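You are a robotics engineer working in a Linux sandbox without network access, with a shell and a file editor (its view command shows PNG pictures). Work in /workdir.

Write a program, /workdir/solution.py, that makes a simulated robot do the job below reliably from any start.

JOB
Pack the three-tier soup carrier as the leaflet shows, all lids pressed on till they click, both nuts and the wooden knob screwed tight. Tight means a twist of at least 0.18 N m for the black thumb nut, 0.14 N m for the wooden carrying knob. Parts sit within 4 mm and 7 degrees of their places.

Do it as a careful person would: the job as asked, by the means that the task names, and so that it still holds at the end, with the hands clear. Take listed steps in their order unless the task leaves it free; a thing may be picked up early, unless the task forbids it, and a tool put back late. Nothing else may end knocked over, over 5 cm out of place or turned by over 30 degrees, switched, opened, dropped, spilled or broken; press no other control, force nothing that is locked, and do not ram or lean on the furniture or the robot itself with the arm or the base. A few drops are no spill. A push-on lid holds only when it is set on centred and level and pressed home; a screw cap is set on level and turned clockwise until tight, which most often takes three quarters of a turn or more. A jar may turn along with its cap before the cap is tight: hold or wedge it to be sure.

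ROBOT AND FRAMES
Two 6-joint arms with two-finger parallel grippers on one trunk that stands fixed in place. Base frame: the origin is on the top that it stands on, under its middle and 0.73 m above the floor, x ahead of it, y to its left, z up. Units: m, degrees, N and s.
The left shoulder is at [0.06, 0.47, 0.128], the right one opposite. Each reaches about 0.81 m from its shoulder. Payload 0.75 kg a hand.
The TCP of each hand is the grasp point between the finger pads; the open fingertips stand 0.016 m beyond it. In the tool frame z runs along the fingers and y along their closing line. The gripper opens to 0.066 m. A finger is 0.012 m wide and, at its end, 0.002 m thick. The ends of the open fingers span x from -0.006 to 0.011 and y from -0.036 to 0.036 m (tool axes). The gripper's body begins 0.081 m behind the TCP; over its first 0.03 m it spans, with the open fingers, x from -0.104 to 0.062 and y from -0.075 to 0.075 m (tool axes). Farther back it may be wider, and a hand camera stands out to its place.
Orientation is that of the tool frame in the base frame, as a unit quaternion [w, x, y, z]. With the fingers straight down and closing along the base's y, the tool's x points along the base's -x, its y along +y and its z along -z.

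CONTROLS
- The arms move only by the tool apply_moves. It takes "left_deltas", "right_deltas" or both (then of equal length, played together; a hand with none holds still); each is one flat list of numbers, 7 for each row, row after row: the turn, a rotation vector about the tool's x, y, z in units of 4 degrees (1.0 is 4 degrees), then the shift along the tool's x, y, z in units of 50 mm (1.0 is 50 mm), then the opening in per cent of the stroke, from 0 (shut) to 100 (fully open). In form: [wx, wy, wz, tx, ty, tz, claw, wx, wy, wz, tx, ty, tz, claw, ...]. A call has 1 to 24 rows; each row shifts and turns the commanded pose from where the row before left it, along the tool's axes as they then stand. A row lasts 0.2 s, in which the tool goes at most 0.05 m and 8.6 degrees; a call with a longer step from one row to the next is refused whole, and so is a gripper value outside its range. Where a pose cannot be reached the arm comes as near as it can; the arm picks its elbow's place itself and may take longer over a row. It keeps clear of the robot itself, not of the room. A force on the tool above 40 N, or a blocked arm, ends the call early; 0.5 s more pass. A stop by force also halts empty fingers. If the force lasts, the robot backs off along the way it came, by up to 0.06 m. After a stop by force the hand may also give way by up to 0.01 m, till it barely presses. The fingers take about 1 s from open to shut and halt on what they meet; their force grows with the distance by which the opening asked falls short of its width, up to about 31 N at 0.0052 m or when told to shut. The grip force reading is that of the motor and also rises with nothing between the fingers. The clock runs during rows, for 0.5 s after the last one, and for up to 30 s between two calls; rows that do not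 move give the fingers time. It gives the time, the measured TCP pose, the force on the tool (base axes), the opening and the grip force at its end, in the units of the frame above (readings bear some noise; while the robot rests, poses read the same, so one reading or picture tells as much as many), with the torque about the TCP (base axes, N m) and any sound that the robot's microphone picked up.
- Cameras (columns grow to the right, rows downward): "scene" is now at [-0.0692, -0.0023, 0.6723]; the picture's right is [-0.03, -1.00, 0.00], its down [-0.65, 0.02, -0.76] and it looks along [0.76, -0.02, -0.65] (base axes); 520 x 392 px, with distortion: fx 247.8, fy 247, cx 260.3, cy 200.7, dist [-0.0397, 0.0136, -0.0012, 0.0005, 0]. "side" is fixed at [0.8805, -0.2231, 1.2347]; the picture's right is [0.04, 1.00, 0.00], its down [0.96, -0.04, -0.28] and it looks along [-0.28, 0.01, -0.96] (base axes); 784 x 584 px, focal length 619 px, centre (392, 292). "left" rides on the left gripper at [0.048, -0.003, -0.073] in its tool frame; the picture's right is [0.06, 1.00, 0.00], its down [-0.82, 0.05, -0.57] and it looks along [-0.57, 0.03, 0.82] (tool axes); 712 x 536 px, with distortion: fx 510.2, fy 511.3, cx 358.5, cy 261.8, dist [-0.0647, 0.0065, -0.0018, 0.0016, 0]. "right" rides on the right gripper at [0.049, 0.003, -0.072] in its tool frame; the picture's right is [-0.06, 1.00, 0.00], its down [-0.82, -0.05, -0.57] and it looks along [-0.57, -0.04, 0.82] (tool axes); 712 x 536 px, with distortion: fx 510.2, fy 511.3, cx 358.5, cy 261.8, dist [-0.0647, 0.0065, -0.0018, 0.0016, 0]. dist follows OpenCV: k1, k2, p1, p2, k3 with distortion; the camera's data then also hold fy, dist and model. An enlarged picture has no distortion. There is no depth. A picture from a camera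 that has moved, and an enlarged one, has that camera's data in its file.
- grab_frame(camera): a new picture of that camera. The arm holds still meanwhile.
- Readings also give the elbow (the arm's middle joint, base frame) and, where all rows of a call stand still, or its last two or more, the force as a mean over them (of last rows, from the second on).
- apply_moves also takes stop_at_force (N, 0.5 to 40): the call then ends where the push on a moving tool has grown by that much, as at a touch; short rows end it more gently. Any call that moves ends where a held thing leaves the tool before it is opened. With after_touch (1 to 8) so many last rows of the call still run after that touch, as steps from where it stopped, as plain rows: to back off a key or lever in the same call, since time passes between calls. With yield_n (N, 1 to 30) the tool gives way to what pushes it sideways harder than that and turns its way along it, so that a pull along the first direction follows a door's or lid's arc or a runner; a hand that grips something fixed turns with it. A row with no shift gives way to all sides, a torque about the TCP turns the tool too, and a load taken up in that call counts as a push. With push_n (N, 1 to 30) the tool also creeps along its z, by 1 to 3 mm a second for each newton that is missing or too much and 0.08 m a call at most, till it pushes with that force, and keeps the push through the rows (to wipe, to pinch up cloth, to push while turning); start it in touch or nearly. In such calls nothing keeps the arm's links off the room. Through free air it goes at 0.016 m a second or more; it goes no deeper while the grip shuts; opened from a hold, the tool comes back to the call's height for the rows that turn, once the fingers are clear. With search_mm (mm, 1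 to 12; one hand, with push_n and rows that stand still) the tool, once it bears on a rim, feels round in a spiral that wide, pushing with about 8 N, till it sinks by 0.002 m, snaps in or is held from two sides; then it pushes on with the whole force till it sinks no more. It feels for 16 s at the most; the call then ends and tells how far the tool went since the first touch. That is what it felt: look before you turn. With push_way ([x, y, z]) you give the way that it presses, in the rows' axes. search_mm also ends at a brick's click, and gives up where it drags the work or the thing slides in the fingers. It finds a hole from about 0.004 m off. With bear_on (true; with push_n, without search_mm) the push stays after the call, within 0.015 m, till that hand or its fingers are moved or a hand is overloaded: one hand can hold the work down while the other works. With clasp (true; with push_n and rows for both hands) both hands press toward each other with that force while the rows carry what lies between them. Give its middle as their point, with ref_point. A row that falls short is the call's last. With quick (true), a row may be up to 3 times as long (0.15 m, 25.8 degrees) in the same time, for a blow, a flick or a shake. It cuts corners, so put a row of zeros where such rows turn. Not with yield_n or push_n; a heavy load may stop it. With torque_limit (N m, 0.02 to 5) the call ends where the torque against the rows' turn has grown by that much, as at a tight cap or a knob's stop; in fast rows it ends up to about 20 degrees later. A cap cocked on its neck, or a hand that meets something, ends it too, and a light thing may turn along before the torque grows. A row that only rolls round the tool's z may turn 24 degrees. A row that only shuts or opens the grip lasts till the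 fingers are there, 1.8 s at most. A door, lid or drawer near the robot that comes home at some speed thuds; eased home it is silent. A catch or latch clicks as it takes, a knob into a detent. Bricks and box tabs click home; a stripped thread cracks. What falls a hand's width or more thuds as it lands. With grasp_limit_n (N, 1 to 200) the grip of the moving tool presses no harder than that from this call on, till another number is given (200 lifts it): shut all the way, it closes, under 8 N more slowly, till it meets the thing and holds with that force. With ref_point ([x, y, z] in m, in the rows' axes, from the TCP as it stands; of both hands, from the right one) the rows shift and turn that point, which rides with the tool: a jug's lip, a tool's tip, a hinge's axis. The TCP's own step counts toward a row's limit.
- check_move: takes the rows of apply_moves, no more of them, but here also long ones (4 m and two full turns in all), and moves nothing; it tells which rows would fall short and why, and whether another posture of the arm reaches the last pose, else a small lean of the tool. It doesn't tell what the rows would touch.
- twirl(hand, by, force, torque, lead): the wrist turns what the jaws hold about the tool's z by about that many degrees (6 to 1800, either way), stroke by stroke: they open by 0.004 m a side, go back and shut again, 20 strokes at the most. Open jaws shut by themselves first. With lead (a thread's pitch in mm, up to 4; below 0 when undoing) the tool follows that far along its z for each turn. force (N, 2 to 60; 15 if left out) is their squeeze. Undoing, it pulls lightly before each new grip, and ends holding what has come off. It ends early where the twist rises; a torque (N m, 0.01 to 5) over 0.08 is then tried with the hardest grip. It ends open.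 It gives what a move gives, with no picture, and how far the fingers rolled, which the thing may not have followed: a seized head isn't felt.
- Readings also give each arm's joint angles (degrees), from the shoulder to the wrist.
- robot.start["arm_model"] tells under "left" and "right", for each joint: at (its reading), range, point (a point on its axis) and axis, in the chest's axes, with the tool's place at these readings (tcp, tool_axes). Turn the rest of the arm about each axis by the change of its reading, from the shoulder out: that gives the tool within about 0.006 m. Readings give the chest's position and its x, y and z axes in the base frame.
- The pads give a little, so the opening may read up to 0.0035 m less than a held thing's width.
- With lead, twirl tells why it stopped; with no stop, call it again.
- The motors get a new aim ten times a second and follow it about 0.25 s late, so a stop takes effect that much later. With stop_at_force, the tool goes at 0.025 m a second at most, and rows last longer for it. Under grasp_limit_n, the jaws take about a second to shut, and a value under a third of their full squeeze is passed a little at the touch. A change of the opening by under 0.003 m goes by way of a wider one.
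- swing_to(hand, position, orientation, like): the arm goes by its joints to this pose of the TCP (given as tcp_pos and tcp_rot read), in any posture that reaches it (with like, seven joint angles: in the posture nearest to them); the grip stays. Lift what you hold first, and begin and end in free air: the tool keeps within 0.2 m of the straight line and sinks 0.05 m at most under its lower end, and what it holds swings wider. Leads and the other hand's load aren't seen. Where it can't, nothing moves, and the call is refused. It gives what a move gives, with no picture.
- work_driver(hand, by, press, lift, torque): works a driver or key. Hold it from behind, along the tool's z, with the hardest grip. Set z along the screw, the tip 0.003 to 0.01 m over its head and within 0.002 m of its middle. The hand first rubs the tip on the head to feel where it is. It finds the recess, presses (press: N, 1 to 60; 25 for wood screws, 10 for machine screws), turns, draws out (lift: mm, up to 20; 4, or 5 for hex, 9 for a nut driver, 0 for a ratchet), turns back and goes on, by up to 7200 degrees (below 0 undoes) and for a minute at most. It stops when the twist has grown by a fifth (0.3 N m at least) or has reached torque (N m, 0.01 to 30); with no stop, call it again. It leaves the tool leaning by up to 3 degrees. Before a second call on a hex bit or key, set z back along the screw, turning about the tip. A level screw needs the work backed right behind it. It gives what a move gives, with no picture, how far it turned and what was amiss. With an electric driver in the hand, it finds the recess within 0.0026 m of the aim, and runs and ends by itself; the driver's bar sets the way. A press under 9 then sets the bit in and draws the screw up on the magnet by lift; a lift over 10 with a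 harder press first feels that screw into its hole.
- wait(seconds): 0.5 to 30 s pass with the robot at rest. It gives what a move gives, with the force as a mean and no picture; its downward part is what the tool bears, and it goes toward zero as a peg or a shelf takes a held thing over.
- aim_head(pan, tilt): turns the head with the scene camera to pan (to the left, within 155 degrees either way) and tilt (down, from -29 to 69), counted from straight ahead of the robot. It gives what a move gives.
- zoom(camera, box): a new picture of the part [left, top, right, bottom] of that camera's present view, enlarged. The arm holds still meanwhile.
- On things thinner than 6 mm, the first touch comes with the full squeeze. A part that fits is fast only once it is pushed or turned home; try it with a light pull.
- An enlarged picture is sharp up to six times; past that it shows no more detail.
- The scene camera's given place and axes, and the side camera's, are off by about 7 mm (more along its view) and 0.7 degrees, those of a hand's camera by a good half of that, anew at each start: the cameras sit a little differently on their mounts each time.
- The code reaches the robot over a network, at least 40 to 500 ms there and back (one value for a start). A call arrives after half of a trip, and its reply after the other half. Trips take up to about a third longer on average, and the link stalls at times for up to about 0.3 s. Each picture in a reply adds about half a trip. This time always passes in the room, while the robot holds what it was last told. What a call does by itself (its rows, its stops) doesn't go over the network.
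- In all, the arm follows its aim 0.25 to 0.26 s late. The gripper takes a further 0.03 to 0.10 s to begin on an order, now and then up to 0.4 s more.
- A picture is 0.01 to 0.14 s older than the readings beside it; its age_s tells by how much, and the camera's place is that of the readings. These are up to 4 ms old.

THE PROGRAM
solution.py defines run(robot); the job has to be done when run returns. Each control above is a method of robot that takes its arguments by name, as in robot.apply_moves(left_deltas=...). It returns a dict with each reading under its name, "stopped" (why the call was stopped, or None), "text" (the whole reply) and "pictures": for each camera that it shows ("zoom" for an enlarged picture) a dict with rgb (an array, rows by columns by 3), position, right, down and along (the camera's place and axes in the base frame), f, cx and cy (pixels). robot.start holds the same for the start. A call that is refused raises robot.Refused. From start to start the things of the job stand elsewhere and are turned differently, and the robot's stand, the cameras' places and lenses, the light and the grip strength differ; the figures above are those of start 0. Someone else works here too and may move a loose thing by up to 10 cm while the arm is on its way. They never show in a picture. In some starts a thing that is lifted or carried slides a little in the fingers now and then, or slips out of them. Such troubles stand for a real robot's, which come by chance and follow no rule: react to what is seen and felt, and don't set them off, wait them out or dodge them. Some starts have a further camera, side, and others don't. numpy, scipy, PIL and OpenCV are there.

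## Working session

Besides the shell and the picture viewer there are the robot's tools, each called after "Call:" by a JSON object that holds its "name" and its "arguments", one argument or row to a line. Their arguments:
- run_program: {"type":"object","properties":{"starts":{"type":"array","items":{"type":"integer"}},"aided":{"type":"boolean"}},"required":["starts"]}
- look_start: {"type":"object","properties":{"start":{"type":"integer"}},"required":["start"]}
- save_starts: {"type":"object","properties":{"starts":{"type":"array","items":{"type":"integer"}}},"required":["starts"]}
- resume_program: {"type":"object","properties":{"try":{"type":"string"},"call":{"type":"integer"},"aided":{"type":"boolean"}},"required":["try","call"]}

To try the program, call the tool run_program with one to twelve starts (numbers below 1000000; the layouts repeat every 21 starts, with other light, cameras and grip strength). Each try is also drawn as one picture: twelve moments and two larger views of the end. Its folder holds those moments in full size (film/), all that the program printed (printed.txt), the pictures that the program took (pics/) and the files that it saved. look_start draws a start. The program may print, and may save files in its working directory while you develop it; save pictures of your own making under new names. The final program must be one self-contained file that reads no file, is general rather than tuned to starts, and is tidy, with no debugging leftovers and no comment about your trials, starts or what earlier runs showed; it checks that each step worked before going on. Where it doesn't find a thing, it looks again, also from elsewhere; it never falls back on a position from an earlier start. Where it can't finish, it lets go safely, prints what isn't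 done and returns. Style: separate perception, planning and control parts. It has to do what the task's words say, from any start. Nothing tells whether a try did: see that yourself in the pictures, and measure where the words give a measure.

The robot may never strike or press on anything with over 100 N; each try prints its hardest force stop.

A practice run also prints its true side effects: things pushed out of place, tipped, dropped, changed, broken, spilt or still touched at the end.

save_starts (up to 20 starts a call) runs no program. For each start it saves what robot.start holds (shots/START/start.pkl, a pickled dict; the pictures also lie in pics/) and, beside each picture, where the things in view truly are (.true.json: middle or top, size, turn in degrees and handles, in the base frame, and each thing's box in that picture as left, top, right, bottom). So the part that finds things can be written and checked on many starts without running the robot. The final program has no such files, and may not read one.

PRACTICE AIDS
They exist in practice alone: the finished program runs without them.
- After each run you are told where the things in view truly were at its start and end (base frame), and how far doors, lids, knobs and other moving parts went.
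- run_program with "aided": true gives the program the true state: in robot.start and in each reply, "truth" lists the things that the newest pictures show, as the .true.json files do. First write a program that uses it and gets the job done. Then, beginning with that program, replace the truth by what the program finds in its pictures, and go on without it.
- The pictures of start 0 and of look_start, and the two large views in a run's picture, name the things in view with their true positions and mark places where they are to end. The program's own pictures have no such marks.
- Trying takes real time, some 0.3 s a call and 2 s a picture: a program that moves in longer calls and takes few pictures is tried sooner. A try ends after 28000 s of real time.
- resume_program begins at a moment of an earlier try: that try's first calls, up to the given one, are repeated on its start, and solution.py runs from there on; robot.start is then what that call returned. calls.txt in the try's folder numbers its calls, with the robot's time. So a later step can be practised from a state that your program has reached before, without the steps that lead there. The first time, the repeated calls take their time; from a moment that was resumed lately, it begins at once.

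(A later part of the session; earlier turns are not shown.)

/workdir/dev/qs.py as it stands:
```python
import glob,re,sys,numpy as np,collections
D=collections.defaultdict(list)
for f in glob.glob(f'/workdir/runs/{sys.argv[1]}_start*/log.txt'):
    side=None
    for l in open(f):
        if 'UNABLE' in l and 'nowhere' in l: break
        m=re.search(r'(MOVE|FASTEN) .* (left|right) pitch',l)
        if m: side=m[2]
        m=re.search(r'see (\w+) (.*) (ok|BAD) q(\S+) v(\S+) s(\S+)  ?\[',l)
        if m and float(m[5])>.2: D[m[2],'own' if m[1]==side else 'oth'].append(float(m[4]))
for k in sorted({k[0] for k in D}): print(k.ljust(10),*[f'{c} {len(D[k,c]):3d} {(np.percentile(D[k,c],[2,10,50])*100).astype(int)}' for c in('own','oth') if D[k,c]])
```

```bash
cd /workdir && cat dev/harness.py dev/fake.py dev/ed.py dev/rv.py; cat sm lr; ls runs | tail -20; df -h /workdir | tail -1
```

```text
"""Dev wrapper: logging to log.txt, overlays in ov/, checkpoints for resume."""
import os;os.environ['OMP_NUM_THREADS']=os.environ['OPENBLAS_NUM_THREADS']='1'
import sys,pickle,time,re,glob,shutil,traceback
if os.path.basename(os.getcwd())!='workdir' and not os.path.exists('src'): shutil.copytree('/workdir/src','src',ignore=shutil.ignore_patterns('__pycache__'))
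sys.path.insert(0,os.path.abspath('src'));sys.dont_write_bytecode=True
from l_job import *
import c_parts,l_job,k_skills,h_grips,j_looking
cv2.setNumThreads(1);np.set_printoptions(precision=1,suppress=True,linewidth=200,floatmode='fixed')
class S: n=0;clock=0;log=None;robot=None;job=None;last=None;cams={}
UN=np.repeat([MM,DEG],3)
def f1(v): return '['+' '.join('%.1f'%x for x in np.ravel(v))+']'
def log(*a):
    if S.log is None: S.log=open('log.txt','w',buffering=1)
    print(S.n,'%.0fs'%S.clock,*[f1(x) if isinstance(x,np.ndarray) else x for x in a],file=S.log)
class Spy:
    def __init__(s,r): s.r=r;s.start=r.start;s.Refused=r.Refused
    def __getattr__(s,name):
        def f(**a):
            S.n+=1
            try: r=getattr(s.r,name)(**a)
            except s.Refused as e: log('REFUSED',name,e);raise
            S.last=r
            if 'clock' in r:
                S.clock=r['clock']
                ex=[x for x in r['text'].split('\n') if not re.match(r'(clock|left_|right_|chest|head pan|left joints allow|right joints allow|stops so far)',x) and 'mean' not in x]
                if ex: log('TEXT',name,ex)
            return r
        return f
class P(pickle.Pickler):
    def persistent_id(s,o):
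        if isinstance(o,Kind): return next((k for k,v in vars(c_parts).items() if v is o),'sq%f'%(2*o.shape.high[1]))
        if isinstance(o,Spy): return 'robot'
        if isinstance(o,(Patch,Shape)): return 'none'
class U(pickle.Unpickler):
    def persistent_load(s,k): return S.robot if k=='robot' else None if k=='none' else squashed(ROLL,float(k[2:])) if k[:2]=='sq' else getattr(c_parts,k)
def mark(job,name):
    if 'clock' not in S.last: job.worker.driver.call('wait',seconds=.5)
    os.makedirs('ck',exist_ok=True);P(open(f'ck/{S.n}_{S.clock:.1f}_{name}.pkl','wb')).dump(job);log('MARK',name,'cpu',round(time.process_time()))
    if name=='surveyed': P(open('world.pkl','wb')).dump(job.world);log('missing',[t.name for t in job.world.things if not t.found])
def wrapm(cls,name,before=None,after=None):
    o=getattr(cls,name)
    def f(*a,**k):
        c=before and before(*a,**k)
        r=o(*a,**k)
        if after: after(c,r,*a,**k)
        return r
    setattr(cls,name,f)
def overlay(W,v,fits):
    im=v.rgb[...,::-1].copy();p=Patch.__new__(Patch);p.view,p.pose,p.rgb,p.f,p.centre=v,v.pose,v.rgb,v.f,v.centre
    for t,f in fits.items():
        px=p.outline((t.guise or t.kind).shape,t.pose,f.things[v],4)[1]
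        for x,y in np.rint(px).astype(int): im[y,x]=(0,255,0) if f.good else (0,0,255)
    os.makedirs('ov',exist_ok=True);cv2.imwrite(f'ov/{S.n}.jpg',im,[cv2.IMWRITE_JPEG_QUALITY,92,cv2.IMWRITE_JPEG_SAMPLING_FACTOR,cv2.IMWRITE_JPEG_SAMPLING_FACTOR_444])
def obs(c,fits,W,v,things):
    if getattr(S,'target',None) not in fits: return
    f=fits[S.target];bad=[f'{t.name} q{g.quality:.2f} v{g.seen:.2f} s{g.surprise:.0f}' for t,g in fits.items() if t is not S.target and not g.good and g.seen>.3]
    log('    see',v.camera.name,S.target.name,'ok' if f.good else 'BAD',f'q{f.quality:.2f} v{f.seen:.2f} s{f.surprise:.1f}',f.change/UN,f'+{sum(g.good for g in fits.values())-f.good}',*bad);overlay(W,v,fits)
wrapm(World,'observe',None,obs)
wrapm(Looker,'look',lambda s,t,*a,**k:setattr(S,'target',t),lambda *a,**k:setattr(S,'target',None))
wrapm(Driver,'settle',lambda s,h,tool,pts,*a:(S.n,(apply(h.arm.pose,pts)-apply(tool,pts)).mean(0)/MM),lambda c,r,s,h,tool,pts,*a:log('    settle',S.n-c[0],c[1],'->',(apply(h.arm.pose,pts)-apply(tool,pts)).mean(0)/MM) if S.n>c[0] else 0)
wrapm(Driver,'sink',lambda s,h,d:apply(h.arm.pose,PAD),lambda c,r,s,h,d:log('    sink %.1f'%(d/MM),(apply(h.arm.pose,PAD)-c)/MM,'F',np.array(s.reading[h.side+'_ft_force'])))
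wrapm(Driver,'set_fingers',None,lambda c,r,s,hs,o,*a,**k:o or log('    fingers',np.array([h.arm.opening/MM for h in hs])))
def gdesc(g): return 'pitch %.0f at %s'%(np.arctan2(-g.tool[2,0],-g.tool[2,2])/DEG,f1(g.tool[:3,3]/MM))
wrapm(Worker,'take',lambda s,m:log('MOVE',m.thing.name,s.hands[m.arm].side,gdesc(m.grip),'cost %.1f/%.1f'%(m.take.cost,m.cost),m.thing.pose[:3,3]/MM,'tilt %.0f'%(tilt_of(m.thing.pose)/DEG),'->',m.goal[:3,3]/MM,'SEAT' if m.last else 'rest'))
wrapm(Worker,'pass_gate',None,lambda c,r,s,h,g,*a:log('  gate',r,difference(h.held.pose,nearest_likeness(h.held.kind,g.pose,h.held.pose))/UN))
wrapm(Driver,'relax',lambda s,hs:[log('    force',np.array(s.reading[h.side+'_ft_force']),'z %.1f'%(h.arm.pose[2,3]/MM)) for h in hs])
wrapm(Driver,'push',None,lambda c,r,s,h,f:log('    push',f,apply(h.arm.pose,TIP)/MM,'F',np.array(s.reading[h.side+'_ft_force'])))
wrapm(Worker,'approach',None,lambda c,r,s,t:log('FASTEN',t.name,r[0].side,gdesc(r[1]),'cost %.1f'%r[2].cost,t.pose[:3,3]/MM))
wrapm(Worker,'stroke',None,lambda c,r,s,h,t,g,tool,span,*e:log('  stroke',np.array(span)/DEG,e[0],'%.2f'%e[1],'-> %.0f'%(r[0]/DEG),r[1],t.relative[:3,3]/MM,s.world.of(FRAME)[0].pose[:2,3]/MM))
wrapm(Job,'fill',None,lambda c,r,j,s,k:s.part.found and s.part.parent is s.base and log('SEAT',s.kind.name,r,difference(s.part.pose,nearest_likeness(s.kind,s.pose,s.part.pose))/UN))
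k_skills.print=l_job.print=log
def rec_(c,r,s,aims,**k):
    with open('servo.pkl','ab') as f:
        for h in aims: pickle.dump(dict(n=S.n,t0=c[1],t=S.clock,side=h.side,q0=c[0][h][0],aim0=c[0][h][1],aims=np.array(aims[h]),q=h.arm.q,tau=h.arm.chain.weight_torques(h.arm.q,h.arm.load),who=[x.name for x in traceback.extract_stack()[-6:-1]],opt=k,ft=np.r_[s.reading[h.side+'_ft_force'],s.reading[h.side+'_ft_torque']]),f)
oi=Unable.__init__
def ui(s,*a): oi(s,*a);traceback.extract_stack()[-3].name=='go_to_any' or log('UNABLE',*a,[f.name for f in traceback.extract_stack()[-5:-1]])
Unable.__init__=ui
Job.mark=mark
def load(robot):
    S.robot=Spy(robot);S.last=robot.start;S.clock=robot.start['clock']
    for f in sorted(glob.glob('/workdir/runs/*/ck/*.pkl'),key=lambda f:(round(abs(float(os.path.basename(f).split('_')[1])-S.clock),1),-os.path.getmtime(f)))[:6]:
        job=U(open(f,'rb')).load();r=job.worker.driver.reading
        if max(norm(np.subtract(r[h+'_tcp_pos'],robot.start[h+'_tcp_pos'])) for h in SIDES)<.003:
            S.n=int(os.path.basename(f).split('_')[0]);S.job=job;vars(job.worker.driver).setdefault('clicks',0);log('resumed',f);return job
    raise Exception('no checkpoint')
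def main(robot,resume=None):
    try:
        if robot.start['clock']>1: job=load(robot);(resume or Job.go_on)(job)
        else: S.robot=Spy(robot);S.job=Job(S.robot);S.job.run()
    except Exception: log(traceback.format_exc()[-900:]);print(traceback.format_exc()[-100:])
"""blind dry run: python dev/fake.py S  (log in /tmp/fakeS/log.txt)"""
import sys;sys.path.insert(0,'/workdir/dev')
from harness import *
import harness
class Fake:
    class Refused(Exception): pass
    def __init__(s,W):
        s.C={h:a.chain for h,a in W.arms.items()};s.q={h:a.q.copy() for h,a in W.arms.items()};s.cmd={h:s.C[h].tool(s.q[h]) for h in SIDES};s.o={h:FULL_OPENING for h in SIDES};s.t=0;s.W=W;s.width=0;s.start=s.read()
    def read(s):
        r=dict(clock=s.t,stopped=None,text='clock')
        for h in SIDES:
            T,Pp,_=s.C[h].links(s.q[h]);r.update({h+'_tcp_pos':T[:3,3],h+'_tcp_rot':np.roll(Rotation.from_matrix(T[:3,:3]).as_quat(),1),h+'_elbow':Pp[2],h+'_opening':s.o[h],h+'_joint angles':np.insert(s.q[h]*JOINT_SIGNS[h]/DEG,2,0),h+'_ft_force':np.zeros(3),h+'_ft_torque':np.zeros(3)})
        return r
    def swing_to(s,hand,position,orientation,like): s.cmd[hand]=make_pose(position,Rotation.from_quat(np.roll(orientation,-1)).as_matrix());return s.apply_moves(**{hand+'_deltas':[0]*6+[s.o[hand]/FULL_OPENING*100]})
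    def wait(s,seconds): s.t+=seconds;return s.read()
    def apply_moves(s,**a):
        for h in SIDES:
            R=np.reshape(a.get(h+'_deltas',[]),(-1,7));assert len(R)<=24
            if len(R): s.t+=len(R)*.2+.8
            for r in R:
                assert norm(r[3:6])<=1 and (norm(r[:3])*4<=8.6*(1+2*a.get('quick',0)) or abs(r[2])<=6 and norm(r[[0,1,3,4,5]])<1e-6),r
                s.cmd[h]=s.cmd[h]@make_pose(r[3:6]*.05,rotation(r[:3]*4*DEG));c=s.C[h].joints(s.cmd[h]);t=s.C[h].weight_torques(c,s.W.arms[h].load);c=c+GIVE*t;b=FRICTION+LOADED_FRICTION*abs(t)
                s.q[h]=np.clip(s.q[h],c-b,c+b);s.o[h]=r[6]/100*FULL_OPENING or s.width
        return s.read()
if __name__=='__main__':
  for st in sys.argv[1:]:
    W=U(open(sorted(glob.glob(f'/workdir/runs/*_start{st}/world.pkl'))[-1],'rb')).load();os.makedirs(f'/tmp/fake{st}',exist_ok=True);os.chdir(f'/tmp/fake{st}');S.log=None;S.n=0
    F=Fake(W);S.robot=Spy(F)
    def dinit(s,robot): s.robot,s.reading,s.world,s.clicks=robot,F.start,W,0;s.hands={a:Hand(h,a) for h,a in W.arms.items()}
    def linit(s,d): s.driver,s.world,s.busy,s.strays=d,W,set(),set()
    Driver.__init__=dinit;Looker.__init__=linit;Looker.survey=lambda s:0;Looker.look=lambda *a,**k:True;Job.mark=lambda *a:0;Driver.push=lambda s,*a:setattr(s,'clicks',s.clicks+1)
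    if st==sys.argv[1]:
      os_=Worker.stroke
      def stroke(s,h,t,g,*a):
        F.width=g.width-MM;r=os_(s,h,t,g,*a);t.turned=getattr(t,'turned',0)+r[0];t.relative[2,3]-=r[0]/THREAD_TURN*.0055*(t.turned<THREAD_TURN);return r[0],t.turned>THREAD_TURN
      Worker.stroke=stroke
    for t in W.things: t.grips_tried=[]
    wrapm(Worker,'take',lambda s,m:setattr(F,'width',m.grip.width-MM));wrapm(Worker,'carry',lambda *a:setattr(F,'width',.009))
    if os.path.exists('/workdir/dev/fakex.py'): exec(open('/workdir/dev/fakex.py').read())
    t=time.time()
    try: Job(S.robot).run()
    except Unable as e: print(st,'GAVE UP',e)
    except Exception: print(traceback.format_exc()[-600:])
    L=open('log.txt').read();print(st,'calls',S.n,'sim',round(F.t),'cpu',round(time.time()-t),'moves',L.count('MOVE'),'strokes',L.count('stroke '),re.findall(r'FASTEN \w+ (\w)\w+ pitch (\d+)',L),list({l.split('UNABLE')[1]:0 for l in L.split('\n') if 'UNABLE' in l})[:5])
def sub(f,a,b):
    import glob
    f=glob.glob(f'/workdir/src/{f}*.py')[0] if len(f)==1 else f
    s=open(f).read();assert s.count(a)==1,(f,s.count(a),a);open(f,'w').write(s.replace(a,b))
def redef(f,name,new):
    """replace a def/class (name or Class.method) by new text"""
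    import glob,ast
    f=glob.glob(f'/workdir/src/{f}*.py')[0];s=open(f).read();n=ast.parse(s)
    for part in name.split('.'): n=[x for x in n.body if getattr(x,'name',0)==part][0]
    L=s.split('\n');a=min([n.lineno]+[d.lineno for d in n.decorator_list])-1
    L[a:n.end_lineno+(0 if new else 1)]=new.strip('\n').split('\n') if new else [];open(f,'w').write('\n'.join(L))
"""rebuild views of a run from ov/ numbers"""
import sys;sys.path.insert(0,'/workdir/dev')
from harness import *
import json
from scipy.optimize import minimize
def ck(run,n): return U(open(min(glob.glob(f'/workdir/runs/{run}/ck/*'),key=lambda f:abs(int(os.path.basename(f).split('_')[0])-n)),'rb')).load()
_c={}
def view(run,job,n,cam):
    W=job.world;ov=cv2.resize(cv2.imread(f'/workdir/runs/{run}/ov/{n}.jpg'),(64,48),interpolation=cv2.INTER_AREA).astype(float)
    if run not in _c: _c[run]={f:cv2.resize(cv2.imread(f),(64,48),interpolation=cv2.INTER_AREA).astype(float) for f in sorted(glob.glob(f'/workdir/runs/{run}/pics/*.png'))}
    e={f:np.abs(i-ov)[12:36,16:48].mean() for f,i in _c[run].items()};f=max(f for f in e if e[f]<min(e.values())+.15)
    p=json.load(open(f[:-3]+'json'));p['rgb']=cv2.imread(f)[...,::-1];c=W.cameras[cam];a=c.parent
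    if a: W.filter.move(a,a.chain.joints(read_camera_pose(p)@inverse(c.read_mount)),FULL_OPENING)
    v=View(p,c,{});W.enter(v);return v
def edge_score(v,shape,pose,things=(),grain=.25*MM):
    k=Kind.__new__(Kind);k.surface=NUT.surface*shape.radius/NUT.shape.radius*1.1
    p=v.__dict__.setdefault('pp',None) or patch_around(v,k,pose,4*MM,grain);v.pp=p
    pts,px,nr,_=p.outline(shape,pose,list(things),2);o,w=p.peaks(px,nr,3)
    return np.sqrt((w*np.exp(-.5*(o/.8)**2)).max(1)).mean()
#!/bin/bash
# sm run starts...: summary
r=$1;shift
for s in "$@"; do echo "== $s"; grep -E "SEAT [a-z]|UNABLE|stopped|heard" /workdir/runs/${r}_start$s/log.txt | sed -E "s/ [0-9]+s / /; s/\['[a-z_]+', .*//; s/; the commanded.*//; s/TEXT [a-z_]+ //" | cut -c1-100 | awk '{k=$0; sub(/^[0-9]+ /,"",k); if(k!=p)print; p=k}' | head -${N:-9}; done
#!/bin/bash
# lr run start from to
awk -v a=$3 -v b=$4 '$1>=a && $1<=b' /workdir/runs/$1_start$2/log.txt | grep -v MARK | sed -E "s/ [0-9]+s +/ /; s/; the commanded.*//" | cut -c1-${W:-140}
024_start5
025_start0
025_start3
026_start3
027_start3
028_start12
028_start14
028_start15
028_start17
028_start18
028_start19
029_start11
029_start13
029_start16
029_start17
029_start19
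029_start20
029_start3
029_start4
029_start7
/dev/vda        252G  4.9G   77G   7% /
```

```bash
cd /workdir && cat src/c_parts.py; sed -n 133,147p src/h_grips.py; cat dev/rolls.py; ./py dev/rolls.py 029 | head -50
```

```text
from b_kinematics import *

# -----------------------------------------------------------------------------
# The kinds of things on the table, each drawn with its foot at the origin
# -----------------------------------------------------------------------------

ROD_X = 74
SOCKET_Y = -73.9
BOARD_TOP = 0.009
BOARD_HALF = np.array([0.165, 0.165])


class Kind:
    """What things of one kind have in common.

    paints: colours, each with points of the surface that show it.
    period: the turn after which the thing looks the same; 0 if it is round.
    foot: the radius of the face that it stands on, if that is round.
    match: how well pictures must match for such a thing to count as found.
    """

    def __init__(self, name, count, solids, paints, period=0.0, foot=0.0, mass=0.02, match=0.42):
        self.name, self.count, self.period, self.foot = name, count, period, foot * MM
        self.mass, self.match = mass, match
        self.shape = Shape(*solids)
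        self.paints = {colour: np.vstack(points) for colour, points in paints.items()}
        self.radius = self.shape.high[:2].max()
        self.height = self.shape.high[2]
        self.surface = self.shape.surface(self.shape.radius / 8, self.shape.radius / 6)
        self.skin = self.shape.surface(max(2.5 * MM, self.shape.radius / 45), 12 * MM)
        self.bulk = Shape(tube(0, foot + 3, -5, self.height / MM)) if foot else self.shape

    def __deepcopy__(self, memo):
        return self

    def stances(self, toppled=False):
        """The axes with which such a thing may stand, or else lie."""
        if toppled:
            turns = np.arange(0, 2 * np.pi, 0.009 / self.shape.radius)
            return [rot_z(turn) @ rot_x(np.pi / 2) for turn in turns] + [rot_x(np.pi)]
        return [rot_z(turn) for turn in ([0] if self.foot else np.arange(0, self.period, 0.009 / self.radius))]


def tin(name, colour, fittings, mass, **paints):
    body = Lathe([(0, 0), (56, 0), (56.3, 4.2), (60, 4.2), (60, 50.1), (57.5, 50.1), (57.5, 4.5), (0, 4.5)])
    ears = [solid for x in (1, -1) for solid in (tube(7.4, 10.1, 37, 41.4, (x * ROD_X, 0)),
                                                 box((x * 59.5, x * 65), (-4, 4), (37, 41.4)))]
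    paints = {colour: [ring(60, 16), ring(60, 30)], "grey": [ring(57.5, 44)], **paints}
    return Kind(name, 1, [body, *ears, *fittings], paints, np.pi, 56, mass, match=0.3)


def squashed(kind, width):
    """A soft, round thing as it looks when it is squeezed to that width along its y."""
    corners = np.vstack([ring(*station, 24) for station in kind.shape.solids[0].profile / MM]) - kind.shape.middle
    stretch = min(width / 2 / kind.radius, 1) ** np.array([-0.16, 0.9, -0.16])
    return Kind(kind.name, 1, [Hull((corners * stretch + kind.shape.middle) / MM)], {})


def strip(start, end):
    return np.linspace(start, end, 8) * MM


FRAME = Kind("frame", 1, [
    Lathe([(0, 0), (85, 0), (85.8, 1), (85.8, 7), (85, 8), (0, 8)]),
    *(Lathe([(0, 8), (5.2, 8), (5.2, 170), (2.7, 170), (2.7, 187), (0, 187)], (x, 0)) for x in (ROD_X, -ROD_X)),
    box((-10, 10), (SOCKET_Y - 5.5, SOCKET_Y + 5.5), (8, 42)),
    box((-7.2, 7.2), (SOCKET_Y - 2.8, SOCKET_Y + 2.8), (41.9, 42.01))],
    {"steel": [ring(30, 8), ring(60, 8)]}, 2 * np.pi, 85, 1.4)
BLUE_TIN = tin("blue tin", "blue", [box((-57.6, 57.6), (-1.1, 1.1), (5, 24.4)),
                                    box((-1.1, 1.1), (-57.6, 57.6), (5, 24.4))], 0.15)
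GREEN_TIN = tin("green tin", "green", [*(tube(22.5, 25, 5, 10.1, (x, 0)) for x in (28, -28)),
                                       *(tube(11, 13.5, 5, 16, (0, y)) for y in (39, -39))], 0.15)
RED_TIN = tin("red tin", "red", [tube(0, 57.6, 7, 31)], 0.3, yellow=[ring(20, 31), ring(42, 31)])
STEEL_LID = Kind("steel lid", 1, [
    Lathe([(0, 0), (56, 0), (56, 5.2), (60.2, 5.2), (60.2, 7), (13.8, 7), (13.8, 24), (0, 24)])],
    {"steel": [ring(35, 7), ring(52, 7)], "black": [ring(13.8, 16), ring(7, 24)]}, foot=56, mass=0.1)
YOKE = Kind("yoke", 1, [
    box((-88, 88), (-12, 12), (0, 4.2)), tube(0, 2.7, 4.2, 17),
    *(tube(0, 4, 4.1, 4.21, (x, 0)) for x in (ROD_X, -ROD_X))],
    {"steel": [strip((-62, y, 4.2), (62, y, 4.2)) for y in (-6, 6)]}, np.pi, mass=0.08, match=0.48)
SPOON = Kind("spoon", 1, [
    box((-5.9, 5.9), (-1.5, 1.5), (0, 104)),
    Hull([(r * x * 16, y, 125 + r * z * 22.3) for x, z, _ in ring(1000, 0, 24)
          for r, y in ((1, 0), (0.7, 2.2), (0.7, -2.2))])],
    {"grey": [strip((0, y, 115), (0, y, 138)) for y in (-2.2, 2.2)]}, np.pi, match=0.55)
POT_LID = Kind("pot lid", 2, [Lathe([(0, 0), (24.3, 0), (24.4, 13.3), (23.2, 15.1), (0, 15.1)])],
               {"orange": [ring(10, 15.1), ring(19, 15.1), ring(24.4, 8)]}, foot=24.3)
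POT = Kind("pot", 2, [Lathe([(0, 0), (21, 0), (21, 29.1), (17.9, 29.1), (17.9, 20.5), (0, 20.5)])],
           {"white": [ring(21, 23), ring(19.5, 29.1)], "chutney": [ring(9, 20.5)]}, foot=21, mass=0.04)
ROLL = Kind("roll", 4, [Lathe([(0, 0), (14.6, 0), (18.5, 4.3), (19.4, 13), (17.2, 21), (12.4, 27), (0, 30)])],
            {"crust": [ring(17.2, 21), ring(12.4, 27), ring(5, 29)]}, foot=16, match=0.48)
KNOB = Kind("knob", 1, [Lathe([(0, 0), (13, 0), (17.8, 12), (18.8, 23.6), (16, 31), (9, 33.8), (0, 33.8)])],
            {"brown": [ring(18.2, 16), ring(17.4, 27.5), ring(8, 33.8)]}, foot=13)
PHIAL = Kind("phial", 2, [Lathe([(0, 0), (9, 0), (9, 26.7), (9.6, 26.7), (9.6, 37), (9, 37.7), (0, 37.7)])],
             {"yellow": [ring(9, 10), ring(9, 20)], "black": [ring(9.6, 32), ring(5, 37.7)]}, foot=9, match=0.35)
NUT = Kind("nut", 2, [Lathe([(3.3, 0), (14.1, 0), (14.55, 1.6), (14.55, 12.3), (13.05, 14.4), (3.3, 14.4)])],
           {"black": [ring(14.1, 7), ring(10, 14.4)]}, foot=13.5)
PART_KINDS = (FRAME, BLUE_TIN, GREEN_TIN, RED_TIN, STEEL_LID, YOKE, SPOON, POT_LID, POT, ROLL, KNOB, PHIAL, NUT)

BOARD = Kind("board", 2, [box((-165, 165), (-165, 165), (0, 9))],
             {"wood": [strip((-150, y, 9), (150, y, 9)) for y in (-150, -75, 0, 75, 150)]}, np.pi, match=0.25)
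LEAFLET = Kind("leaflet", 1, [
    slab([(0, 3), (-3.5, 1), (-147, 262), (-150.5, 260)], 210), box((-190, 0), (-210, 210), (0, 3)),
    *(Hull([(x, y + side, z) for x, z in ((-5, 3), (-180, 3), (-127, 220)) for side in (-1.5, 1.5)])
      for y in (-125, 125))],
    {"grey": [strip((x, -200, 3), (x, 200, 3)) for x in (-30, -90)]}, 2 * np.pi, match=0.25)
RESTS = Kind("yoke rests", 1, [box((x - 6, x + 6), (-15.5, 15.5), (-8, 0)) for x in (46, -46)], {})
HOLDER = Kind("spoon holder", 1, [box((-10, 10), (-5.5, 5.5), (0, 34))],
              {"brown": [strip((-7, y, 6), (7, y, 28)) for y in (-5.5, 5.5)]}, np.pi)
HELD_SPOON = Kind("spoon holder", 1, [*HOLDER.shape.solids, *SPOON.shape.solids],
                  {colour: [points] for kind in (HOLDER, SPOON) for colour, points in kind.paints.items()},
                  np.pi, match=0.3)
        self.costs = np.array([end.cost for end in self.ends]) + [grip.cost / 2 for _ in rooms for grip in GRIPS[kind]]

    def to(self, other):
        """The cost of one move from here to another stop."""
        return np.min(self.costs + other.costs) + MOVE_COST

    def by_a_rest_to(self, other):
        """About what it costs at the least to get to another stop with a change of grip on the way."""
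        return self.costs.min() + other.costs.min() + 2.5 * MOVE_COST


def rooms_without(world, thing, further=()):
    return [Room(world, arm, thing, False, further) for arm in world.arms.values()]


import glob,re,sys,numpy as np
np.set_printoptions(precision=1,suppress=True,floatmode='fixed',sign=' ')
vec=lambda s:np.array(s.split(),float);A=[]
for f in sorted(glob.glob(f'/workdir/runs/{sys.argv[1]}_start*/log.txt')):
    fresh=False;o=[]
    for l in open(f):
        if 'MOVE blue' in l: c=vec(re.findall(r'\[(.*?)\]',l)[2])
        if 'MOVE roll' in l: p=re.search(r'pitch (\S+)',l)[1];g=vec(re.findall(r'\[(.*?)\]',l)[2]);fresh=True
        if 'settle' in l: se=vec(re.findall(r'\[(.*?)\]',l)[1])
        if 'SEAT roll' in l and fresh:
            sx,sy=(g-c)[:2]/np.hypot(*(g-c)[:2]);B=np.array([[sx,sy],[-sy,sx]]);d=vec(re.findall(r'\[(.*?)\]',l)[0])
            A.append(B@d[:2]);o.append(f'{p} {B@(d[:2]-se[:2])}');fresh=False
    if sys.argv[2:]: print(f.split('start')[1][:2],*o)
print(len(A),np.mean(A,0),np.std(A,0),np.sort(np.hypot(*np.transpose(A)))[-6:])
25 [ 0.5  0.3] [ 1.7  1.4] [ 3.1  3.2  3.4  3.5  3.5  4.1]
```

```bash
cd /workdir && grep -h TEXT runs/02[3-9]*/log.txt | sed -E 's/^[0-9]+ [0-9]+s //; s/[0-9.]+/N/g' | cut -c1-150 | sort | uniq -c | sort -rn | head -14; grep -c MOVE runs/02[3-9]*/log.txt | awk -F: '{s+=$2} END {print s}'; grep -l -E "left the|slipp|leaves" runs/0*/log.txt; ls runs/029_start13
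```

```text
     12 TEXT twirl ['fingers rolled: N', 'strokes: N', 'stopped: the jaws are shut, and hold nothing']
      4 TEXT swing_to ['heard: snap']
      3 TEXT apply_moves ['stopped in row N (right hand): the torque grew by the amount asked; the commanded pose is now the measured one']
      3 TEXT apply_moves ['heard: snap']
      2 TEXT twirl ['stopped: the force on the tool changed by as much as was asked; the commanded pose is now the measured one', 'fingers rolled: N', 'stroke
      2 TEXT twirl ['fingers rolled: N', 'strokes: N', 'stopped: the arm has no room for the strokes']
      2 TEXT apply_moves ['stopped in row N (right hand): the held thing left the tool; the commanded pose is now the measured one']
      1 TEXT apply_moves ['stopped in row N (left hand): the held thing left the tool; the commanded pose is now the measured one']
      1 TEXT apply_moves ['heard: thud', 'stopped in row N (right hand): the held thing left the tool; the commanded pose is now the measured one']
159
runs/028_start15/log.txt
runs/029_start16/log.txt
runs/029_start3/log.txt
calls.txt
ck
film
film.png
log.txt
ov
pics
printed.txt
solution.py
src
world.pkl
```

```bash
cd /workdir && for f in runs/028_start15 runs/029_start16 runs/029_start3; do echo == $f; grep -B5 -A3 "left the tool;" $f/log.txt | grep -v UNABLE | sed -E "s/ [0-9]+s +/ /; s/; the commanded.*//" | cut -c1-150; done; cat runs/029_start13/printed.txt | tail -5
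```

```text
== runs/028_start15
125 settle 1 [1.1 -1.0 1.6] -> [0.7 -1.1 1.1]
127 fingers [22.9]
129 see left yoke ok q0.72 v0.65 s1.7 [-1.9 -1.5 -0.9 -1.2 -0.7 0.5] +0
130 see scene yoke ok q0.65 v0.30 s2.1 [2.9 0.5 -1.8 0.0 0.2 0.0] +2
131 see right yoke ok q0.55 v0.70 s4.7 [0.3 -0.6 -0.5 1.5 0.6 -0.1] +3
132 TEXT apply_moves ['stopped in row 10 (left hand): the held thing left the tool
137 MOVE yoke left pitch 30 at [24.3 -0.0 16.0] cost 0.2/2.5 [395.2 101.2 19.0] tilt 2 -> [374.6 -88.0 170.1] SEAT
139 see left yoke ok q0.86 v0.76 s2.0 [1.5 0.4 -1.3 -0.8 0.1 -0.0] +2
143 settle 1 [-1.5 1.0 -0.5] -> [-0.1 -0.5 -0.4]
== runs/029_start16
256 see right roll ok q0.64 v1.00 s1.1 [0.4 -0.2 1.0 -0.2 -0.9 -0.0] +0
258 fingers [34.9]
260 see right roll ok q0.56 v0.87 s1.2 [0.2 0.8 1.3 1.7 -2.4 -0.4] +0
263 see right roll ok q0.66 v0.84 s1.1 [-0.3 1.0 -0.4 0.5 1.5 1.0] +2 blue tin q0.55 v0.44 s5
264 see left roll ok q0.57 v0.83 s1.5 [-0.2 -3.1 -0.8 0.0 -1.2 0.2] +3
265 TEXT apply_moves ['stopped in row 11 (right hand): the held thing left the tool
271 see right roll BAD q0.00 v0.40 s0.0 [0.0 0.0 0.0 -0.0 0.0 -0.0] +0
272 see scene roll BAD q0.03 v0.72 s0.8 [-2.2 0.0 1.6 0.3 -0.3 0.0] +4
273 see left roll BAD q0.06 v0.64 s0.6 [-0.4 -1.2 -0.9 -0.1 -0.1 -0.0] +5
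== runs/029_start3
276 see left roll BAD q0.47 v1.00 s1.6 [-0.3 1.5 0.1 -2.1 -0.1 -0.1] +1
276 MOVE roll right pitch 20 at [-0.9 0.0 32.7] cost 0.3/6.3 [382.1 -299.7 9.1] tilt 2 -> [408.1 -81.8 22.1] SEAT
278 see right roll ok q0.70 v1.00 s0.7 [-0.6 0.6 1.5 0.3 -0.4 -0.1] +0
281 see right roll ok q0.66 v0.83 s0.7 [-0.5 0.5 0.5 0.2 -0.3 -0.0] +0
283 fingers [32.7]
284 TEXT apply_moves ['stopped in row 5 (right hand): the held thing left the tool
287 see right roll BAD q0.01 v0.56 s0.4 [-0.3 0.4 0.1 -0.1 -0.0 -0.1] +1
288 see scene roll BAD q0.24 v0.41 s1.9 [1.6 -2.9 -3.0 0.2 -0.2 0.2] +3
289 see left roll BAD q0.12 v0.84 s0.9 [0.6 0.4 -0.8 -0.2 0.3 -0.0] +4
--
437 see right roll ok q0.55 v1.00 s0.5 [0.6 0.0 -0.9 -0.0 0.1 -0.0] +4
440 see right roll ok q0.59 v0.82 s1.0 [-0.4 0.2 -0.3 0.4 0.1 0.1] +3
442 fingers [32.7]
444 see right roll BAD q0.35 v0.91 s0.9 [1.2 0.4 -1.1 0.6 1.5 -1.2] +1
445 see scene roll ok q0.61 v0.38 s1.9 [-8.6 3.1 14.2 2.3 -1.9 -3.7] +3
446 TEXT apply_moves ['heard: thud', 'stopped in row 18 (right hand): the held thing left the tool
450 see right roll BAD q0.01 v0.57 s0.4 [0.4 0.3 0.1 -0.1 0.1 0.4] +0
451 see scene roll BAD q0.07 v0.40 s1.1 [4.1 -2.2 -4.1 0.1 0.2 -0.3] +3
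452 see left roll BAD q0.18 v0.83 s1.0 [-1.3 8.9 3.8 -0.2 -0.7 -1.2] +4
nable(f"there is nowhere to put the {thing.name}")
g_paths.Unable: there is nowhere to put the yoke
```

```bash
cd /workdir && ./py dev/qs.py 029 | head -30; grep -E "see [a-z]+ roll BAD q0.[34]" runs/029_start*/log.txt | sed -E 's/runs.029_start//; s/.log.txt//; s/ [0-9]+s +see//; s/ \+.*//; s/roll BAD //' | awk 'NR%3==0' | head -24
```

```text
blue tin   own  68 [47 51 57] oth 130 [46 49 60]
frame      own  12 [68 68 75] oth  23 [66 68 77]
green tin  own  20 [56 57 60] oth  36 [46 49 63]
nut        own  10 [57 57 66] oth   4 [59 60 66]
phial      own  71 [55 65 74] oth  28 [46 68 74]
pot        own  38 [52 63 74] oth  27 [59 59 71]
pot lid    own  36 [61 74 79] oth  34 [64 70 80]
red tin    own   2 [62 62 64] oth  48 [49 55 59]
roll       own 339 [11 44 61] oth 219 [10 28 63]
steel lid  own   8 [56 56 58] oth  14 [62 63 69]
yoke       own   3 [49 49 49]
11:232 left q0.43 v0.93 s0.8 [0.8 0.3 0.6 -0.4 -0.3 0.9]
11:412 left q0.35 v0.98 s0.9 [0.8 -0.0 0.8 -0.8 0.7 -0.9]
11:415 right q0.42 v0.75 s1.8 [-1.6 -25.8 8.8 -1.6 0.9 -4.2]
11:449 scene q0.33 v0.57 s1.0 [-5.9 -0.8 9.1 0.3 0.2 -0.3]
11:468 scene q0.48 v0.61 s1.3 [8.6 0.7 -7.3 -2.0 4.2 -0.4]
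13:237 right q0.37 v1.00 s1.5 [-0.9 0.9 1.2 0.6 0.7 -1.4]
13:248 scene q0.45 v0.35 s2.5 [-1.8 -7.0 -2.8 -0.7 -0.1 0.2]
16:215 left q0.45 v0.63 s2.9 [0.1 1.1 2.3 1.6 0.0 0.1]
16:221 left q0.49 v0.60 s1.2 [-0.2 1.8 1.5 5.8 1.1 2.9]
16:362 left q0.31 v0.56 s1.8 [-0.6 6.0 5.0 -0.2 0.5 0.5]
16:380 left q0.47 v1.00 s1.7 [-1.0 5.3 1.9 -1.6 -1.0 -0.2]
17:65 left q0.44 v0.96 s0.7 [-0.6 0.2 0.7 0.2 1.2 0.1]
17:228 left q0.42 v1.00 s2.0 [-0.2 0.8 -2.2 0.0 -0.6 -0.2]
19:260 right q0.45 v0.93 s1.2 [-0.5 1.1 0.5 1.8 0.3 -1.7]
20:154 right q0.39 v0.95 s2.8 [-0.9 0.4 -3.1 -5.9 -1.1 -4.5]
20:167 right q0.37 v0.86 s0.8 [-0.4 0.2 0.5 0.2 -1.7 -0.5]
20:225 left q0.39 v0.91 s1.2 [0.6 -4.8 -2.3 1.1 0.7 -0.2]
3:226 right q0.48 v0.89 s2.4 [-0.5 1.2 -2.5 -0.2 1.4 0.8]
3:229 left q0.38 v0.93 s1.5 [-0.6 6.4 3.0 2.9 -0.7 -0.7]
3:257 right q0.44 v0.88 s1.2 [-0.3 0.1 -0.8 -0.0 0.8 1.3]
3:264 right q0.49 v0.87 s0.8 [-0.2 -1.6 0.5 -1.9 -1.3 2.4]
3:323 right q0.46 v0.92 s1.6 [0.1 0.4 -1.1 -1.0 0.6 1.4]
3:326 left q0.42 v0.82 s1.4 [0.2 -1.0 -0.8 2.9 -0.9 -0.3]
3:355 left q0.47 v0.72 s1.1 [-1.1 9.5 4.6 -0.2 -0.4 -0.2]
```

```bash
cd /workdir && cat dev/mont.py 2>/dev/null || cat mont.py; python mont.py v/a.png 3 0.7 runs/029_start13/ov/237.jpg runs/029_start17/ov/65.jpg runs/029_start17/ov/228.jpg runs/029_start20/ov/154.jpg runs/029_start3/ov/257.jpg runs/029_start11/ov/412.jpg
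```

```text
import sys,cv2,numpy as np,os
# usage: mont.py out cols scale files...
out,cols,scale=sys.argv[1],int(sys.argv[2]),float(sys.argv[3])
ims=[]
for f in sys.argv[4:]:
    im=cv2.imread(f)
    im=cv2.resize(im,None,fx=scale,fy=scale,interpolation=cv2.INTER_AREA)
    cv2.putText(im,os.path.basename(f)[:-4],(3,14),0,0.5,(0,255,255),1)
    ims.append(im)
h=max(i.shape[0] for i in ims);w=max(i.shape[1] for i in ims)
rows=(len(ims)+cols-1)//cols
M=np.zeros((rows*h,cols*w,3),np.uint8)
for k,i in enumerate(ims):
    M[k//cols*h:k//cols*h+i.shape[0],k%cols*w:k%cols*w+i.shape[1]]=i
cv2.imwrite(out,M)
```

View /workdir/v/a.png

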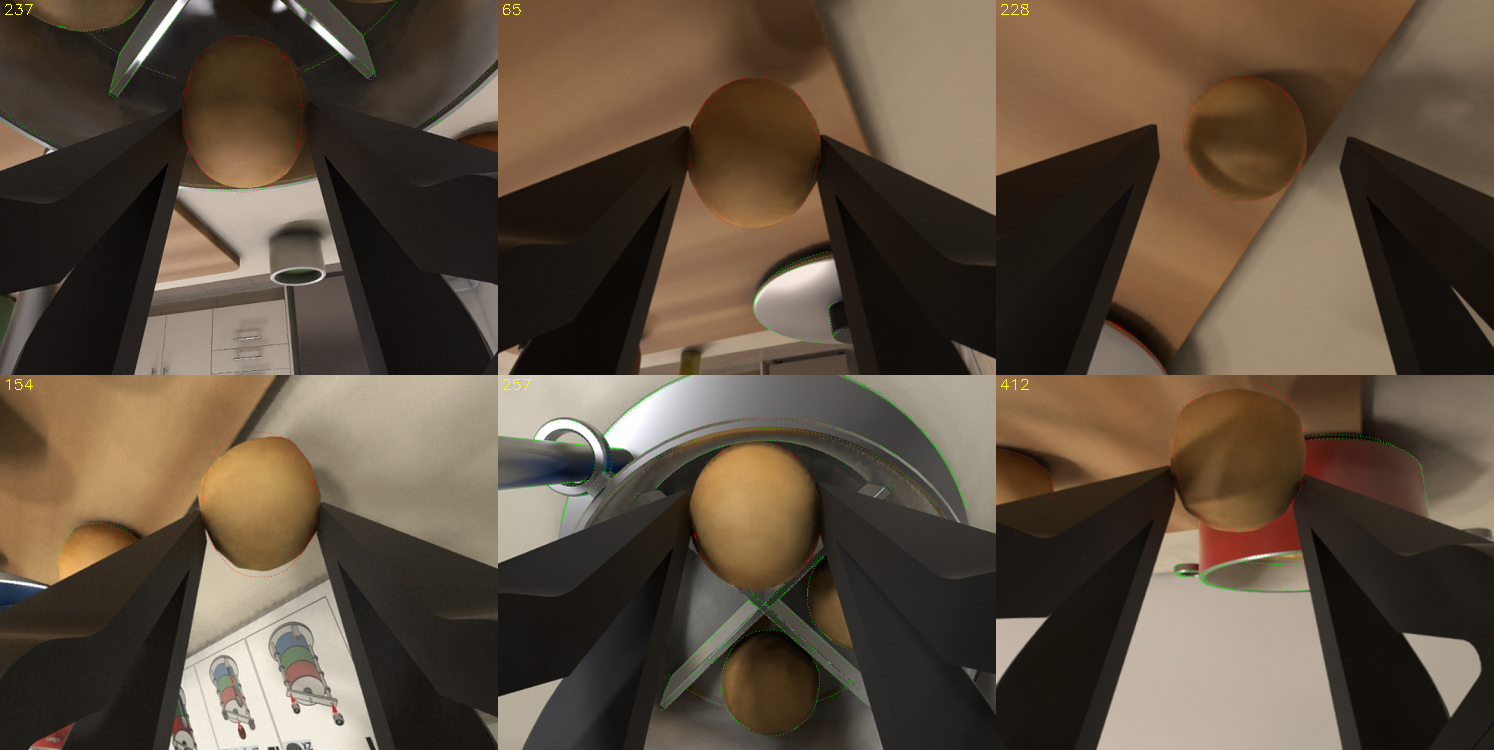

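```bash
cd /workdir && W=130 ./lr 029 13 838 860; grep -h "MOVE roll.*SEAT" /tmp/fake*/log.txt runs/029*/log.txt | sed -E 's/.*pitch ([-0-9]+).* ([0-9]+)\.[0-9]\] SEAT/\1 \2/' | sort | uniq -c | sort -rn | head -14 | tr '\n' ';'; grep -h -A8 "MOVE roll" runs/029*/log.txt | grep fingers | sed -E 's/.*\[([0-9]+).*/\1/' | sort | uniq -c | tr '\n' ';'; head -c 500 shots/3/pics/000_scene.true.json
```

```text
838 MOVE yoke left pitch 38 at [-25.3 0.0 15.9] cost 0.3/2.9 [469.1 104.2 18.2] tilt 5 -> [400.1 -98.7 171.0] SEAT
840 see left yoke ok q0.81 v0.71 s0.5 [0.2 0.3 -0.3 -0.0 0.0 -0.1] +3
843 settle 1 [-0.8 2.4 -1.7] -> [-0.0 1.6 -0.9]
845 fingers [23.0]
847 see left yoke BAD q0.49 v0.61 s2.4 [2.9 0.4 0.3 0.7 -3.8 2.7] +0 nut q0.39 v0.53 s1
848 see right yoke BAD q0.60 v0.11 s0.8 [-0.1 0.3 0.4 -0.3 -0.8 1.9] +2
849 see left yoke BAD q0.49 v0.61 s1.0 [5.9 0.9 -0.1 -0.3 -3.7 2.7] +0 nut q0.38 v0.53 s1
850 see right yoke BAD q0.60 v0.11 s0.2 [-0.6 -0.4 0.8 -0.4 -1.0 1.5] +2
850 UNABLE the yoke is not in the hand as it should be ['bring', 'f', 'take', 'check_held']
850 UNABLE there is nowhere to put the yoke ['go_on', 'persist', 'recover', 'plan_rest']
850 UNABLE there is nowhere to put the yoke ['go_on', 'persist', 'recover', 'plan_rest']
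850 UNABLE there is nowhere to put the yoke ['go_on', 'persist', 'recover', 'plan_rest']
850 UNABLE there is nowhere to put the yoke ['go_on', 'persist', 'recover', 'plan_rest']
850 UNABLE there is nowhere to put the yoke ['go_on', 'persist', 'recover', 'plan_rest']
850 UNABLE there is nowhere to put the yoke ['go_on', 'persist', 'recover', 'plan_rest']
850 UNABLE there is nowhere to put the yoke ['go_on', 'persist', 'recover', 'plan_rest']
850 UNABLE there is nowhere to put the yoke ['go_on', 'persist', 'recover', 'plan_rest']
850 UNABLE there is nowhere to put the yoke ['go_on', 'persist', 'recover', 'plan_rest']
850 UNABLE there is nowhere to put the yoke ['go_on', 'persist', 'recover', 'plan_rest']
850 UNABLE there is nowhere to put the yoke ['go_on', 'persist', 'recover', 'plan_rest']
850 rc/l_job.py", line 100, in go_on
     22 -15 22;     21 -15 23;     13 20 22;     10 -20 22;      3 20 23;      3 15 22;      2 45 22;      2 10 22;      2 -20 21;      1 38 23;      1 -10 22;      2 30;      7 31;     14 32;     21 33;     18 34;      6 35;      1 39;{"time_s": 0.0, "things": [{"name": "carrier frame", "centre": [0.51, -0.05, 0.093], "size": [0.172, 0.172, 0.187], "yaw": 90.0, "tilt": 0, "foot_top_z": [0.0, 0.187], "box": [207, 118, 270, 188]}, {"name": "blue tin", "centre": [0.385, -0.475, 0.034], "size": [0.169, 0.121, 0.05], "yaw": 102.0, "tilt": 0, "foot_top_z": [0.009, 0.059], "handles": [[0.442, -0.463, 0.053]], "box": [368, 152, 419, 195]}, {"name": "green tin", "centre": [0.634, -0.449, 0.034], "size": [0.169, 0.121, 0.05], "yaw": -1
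```

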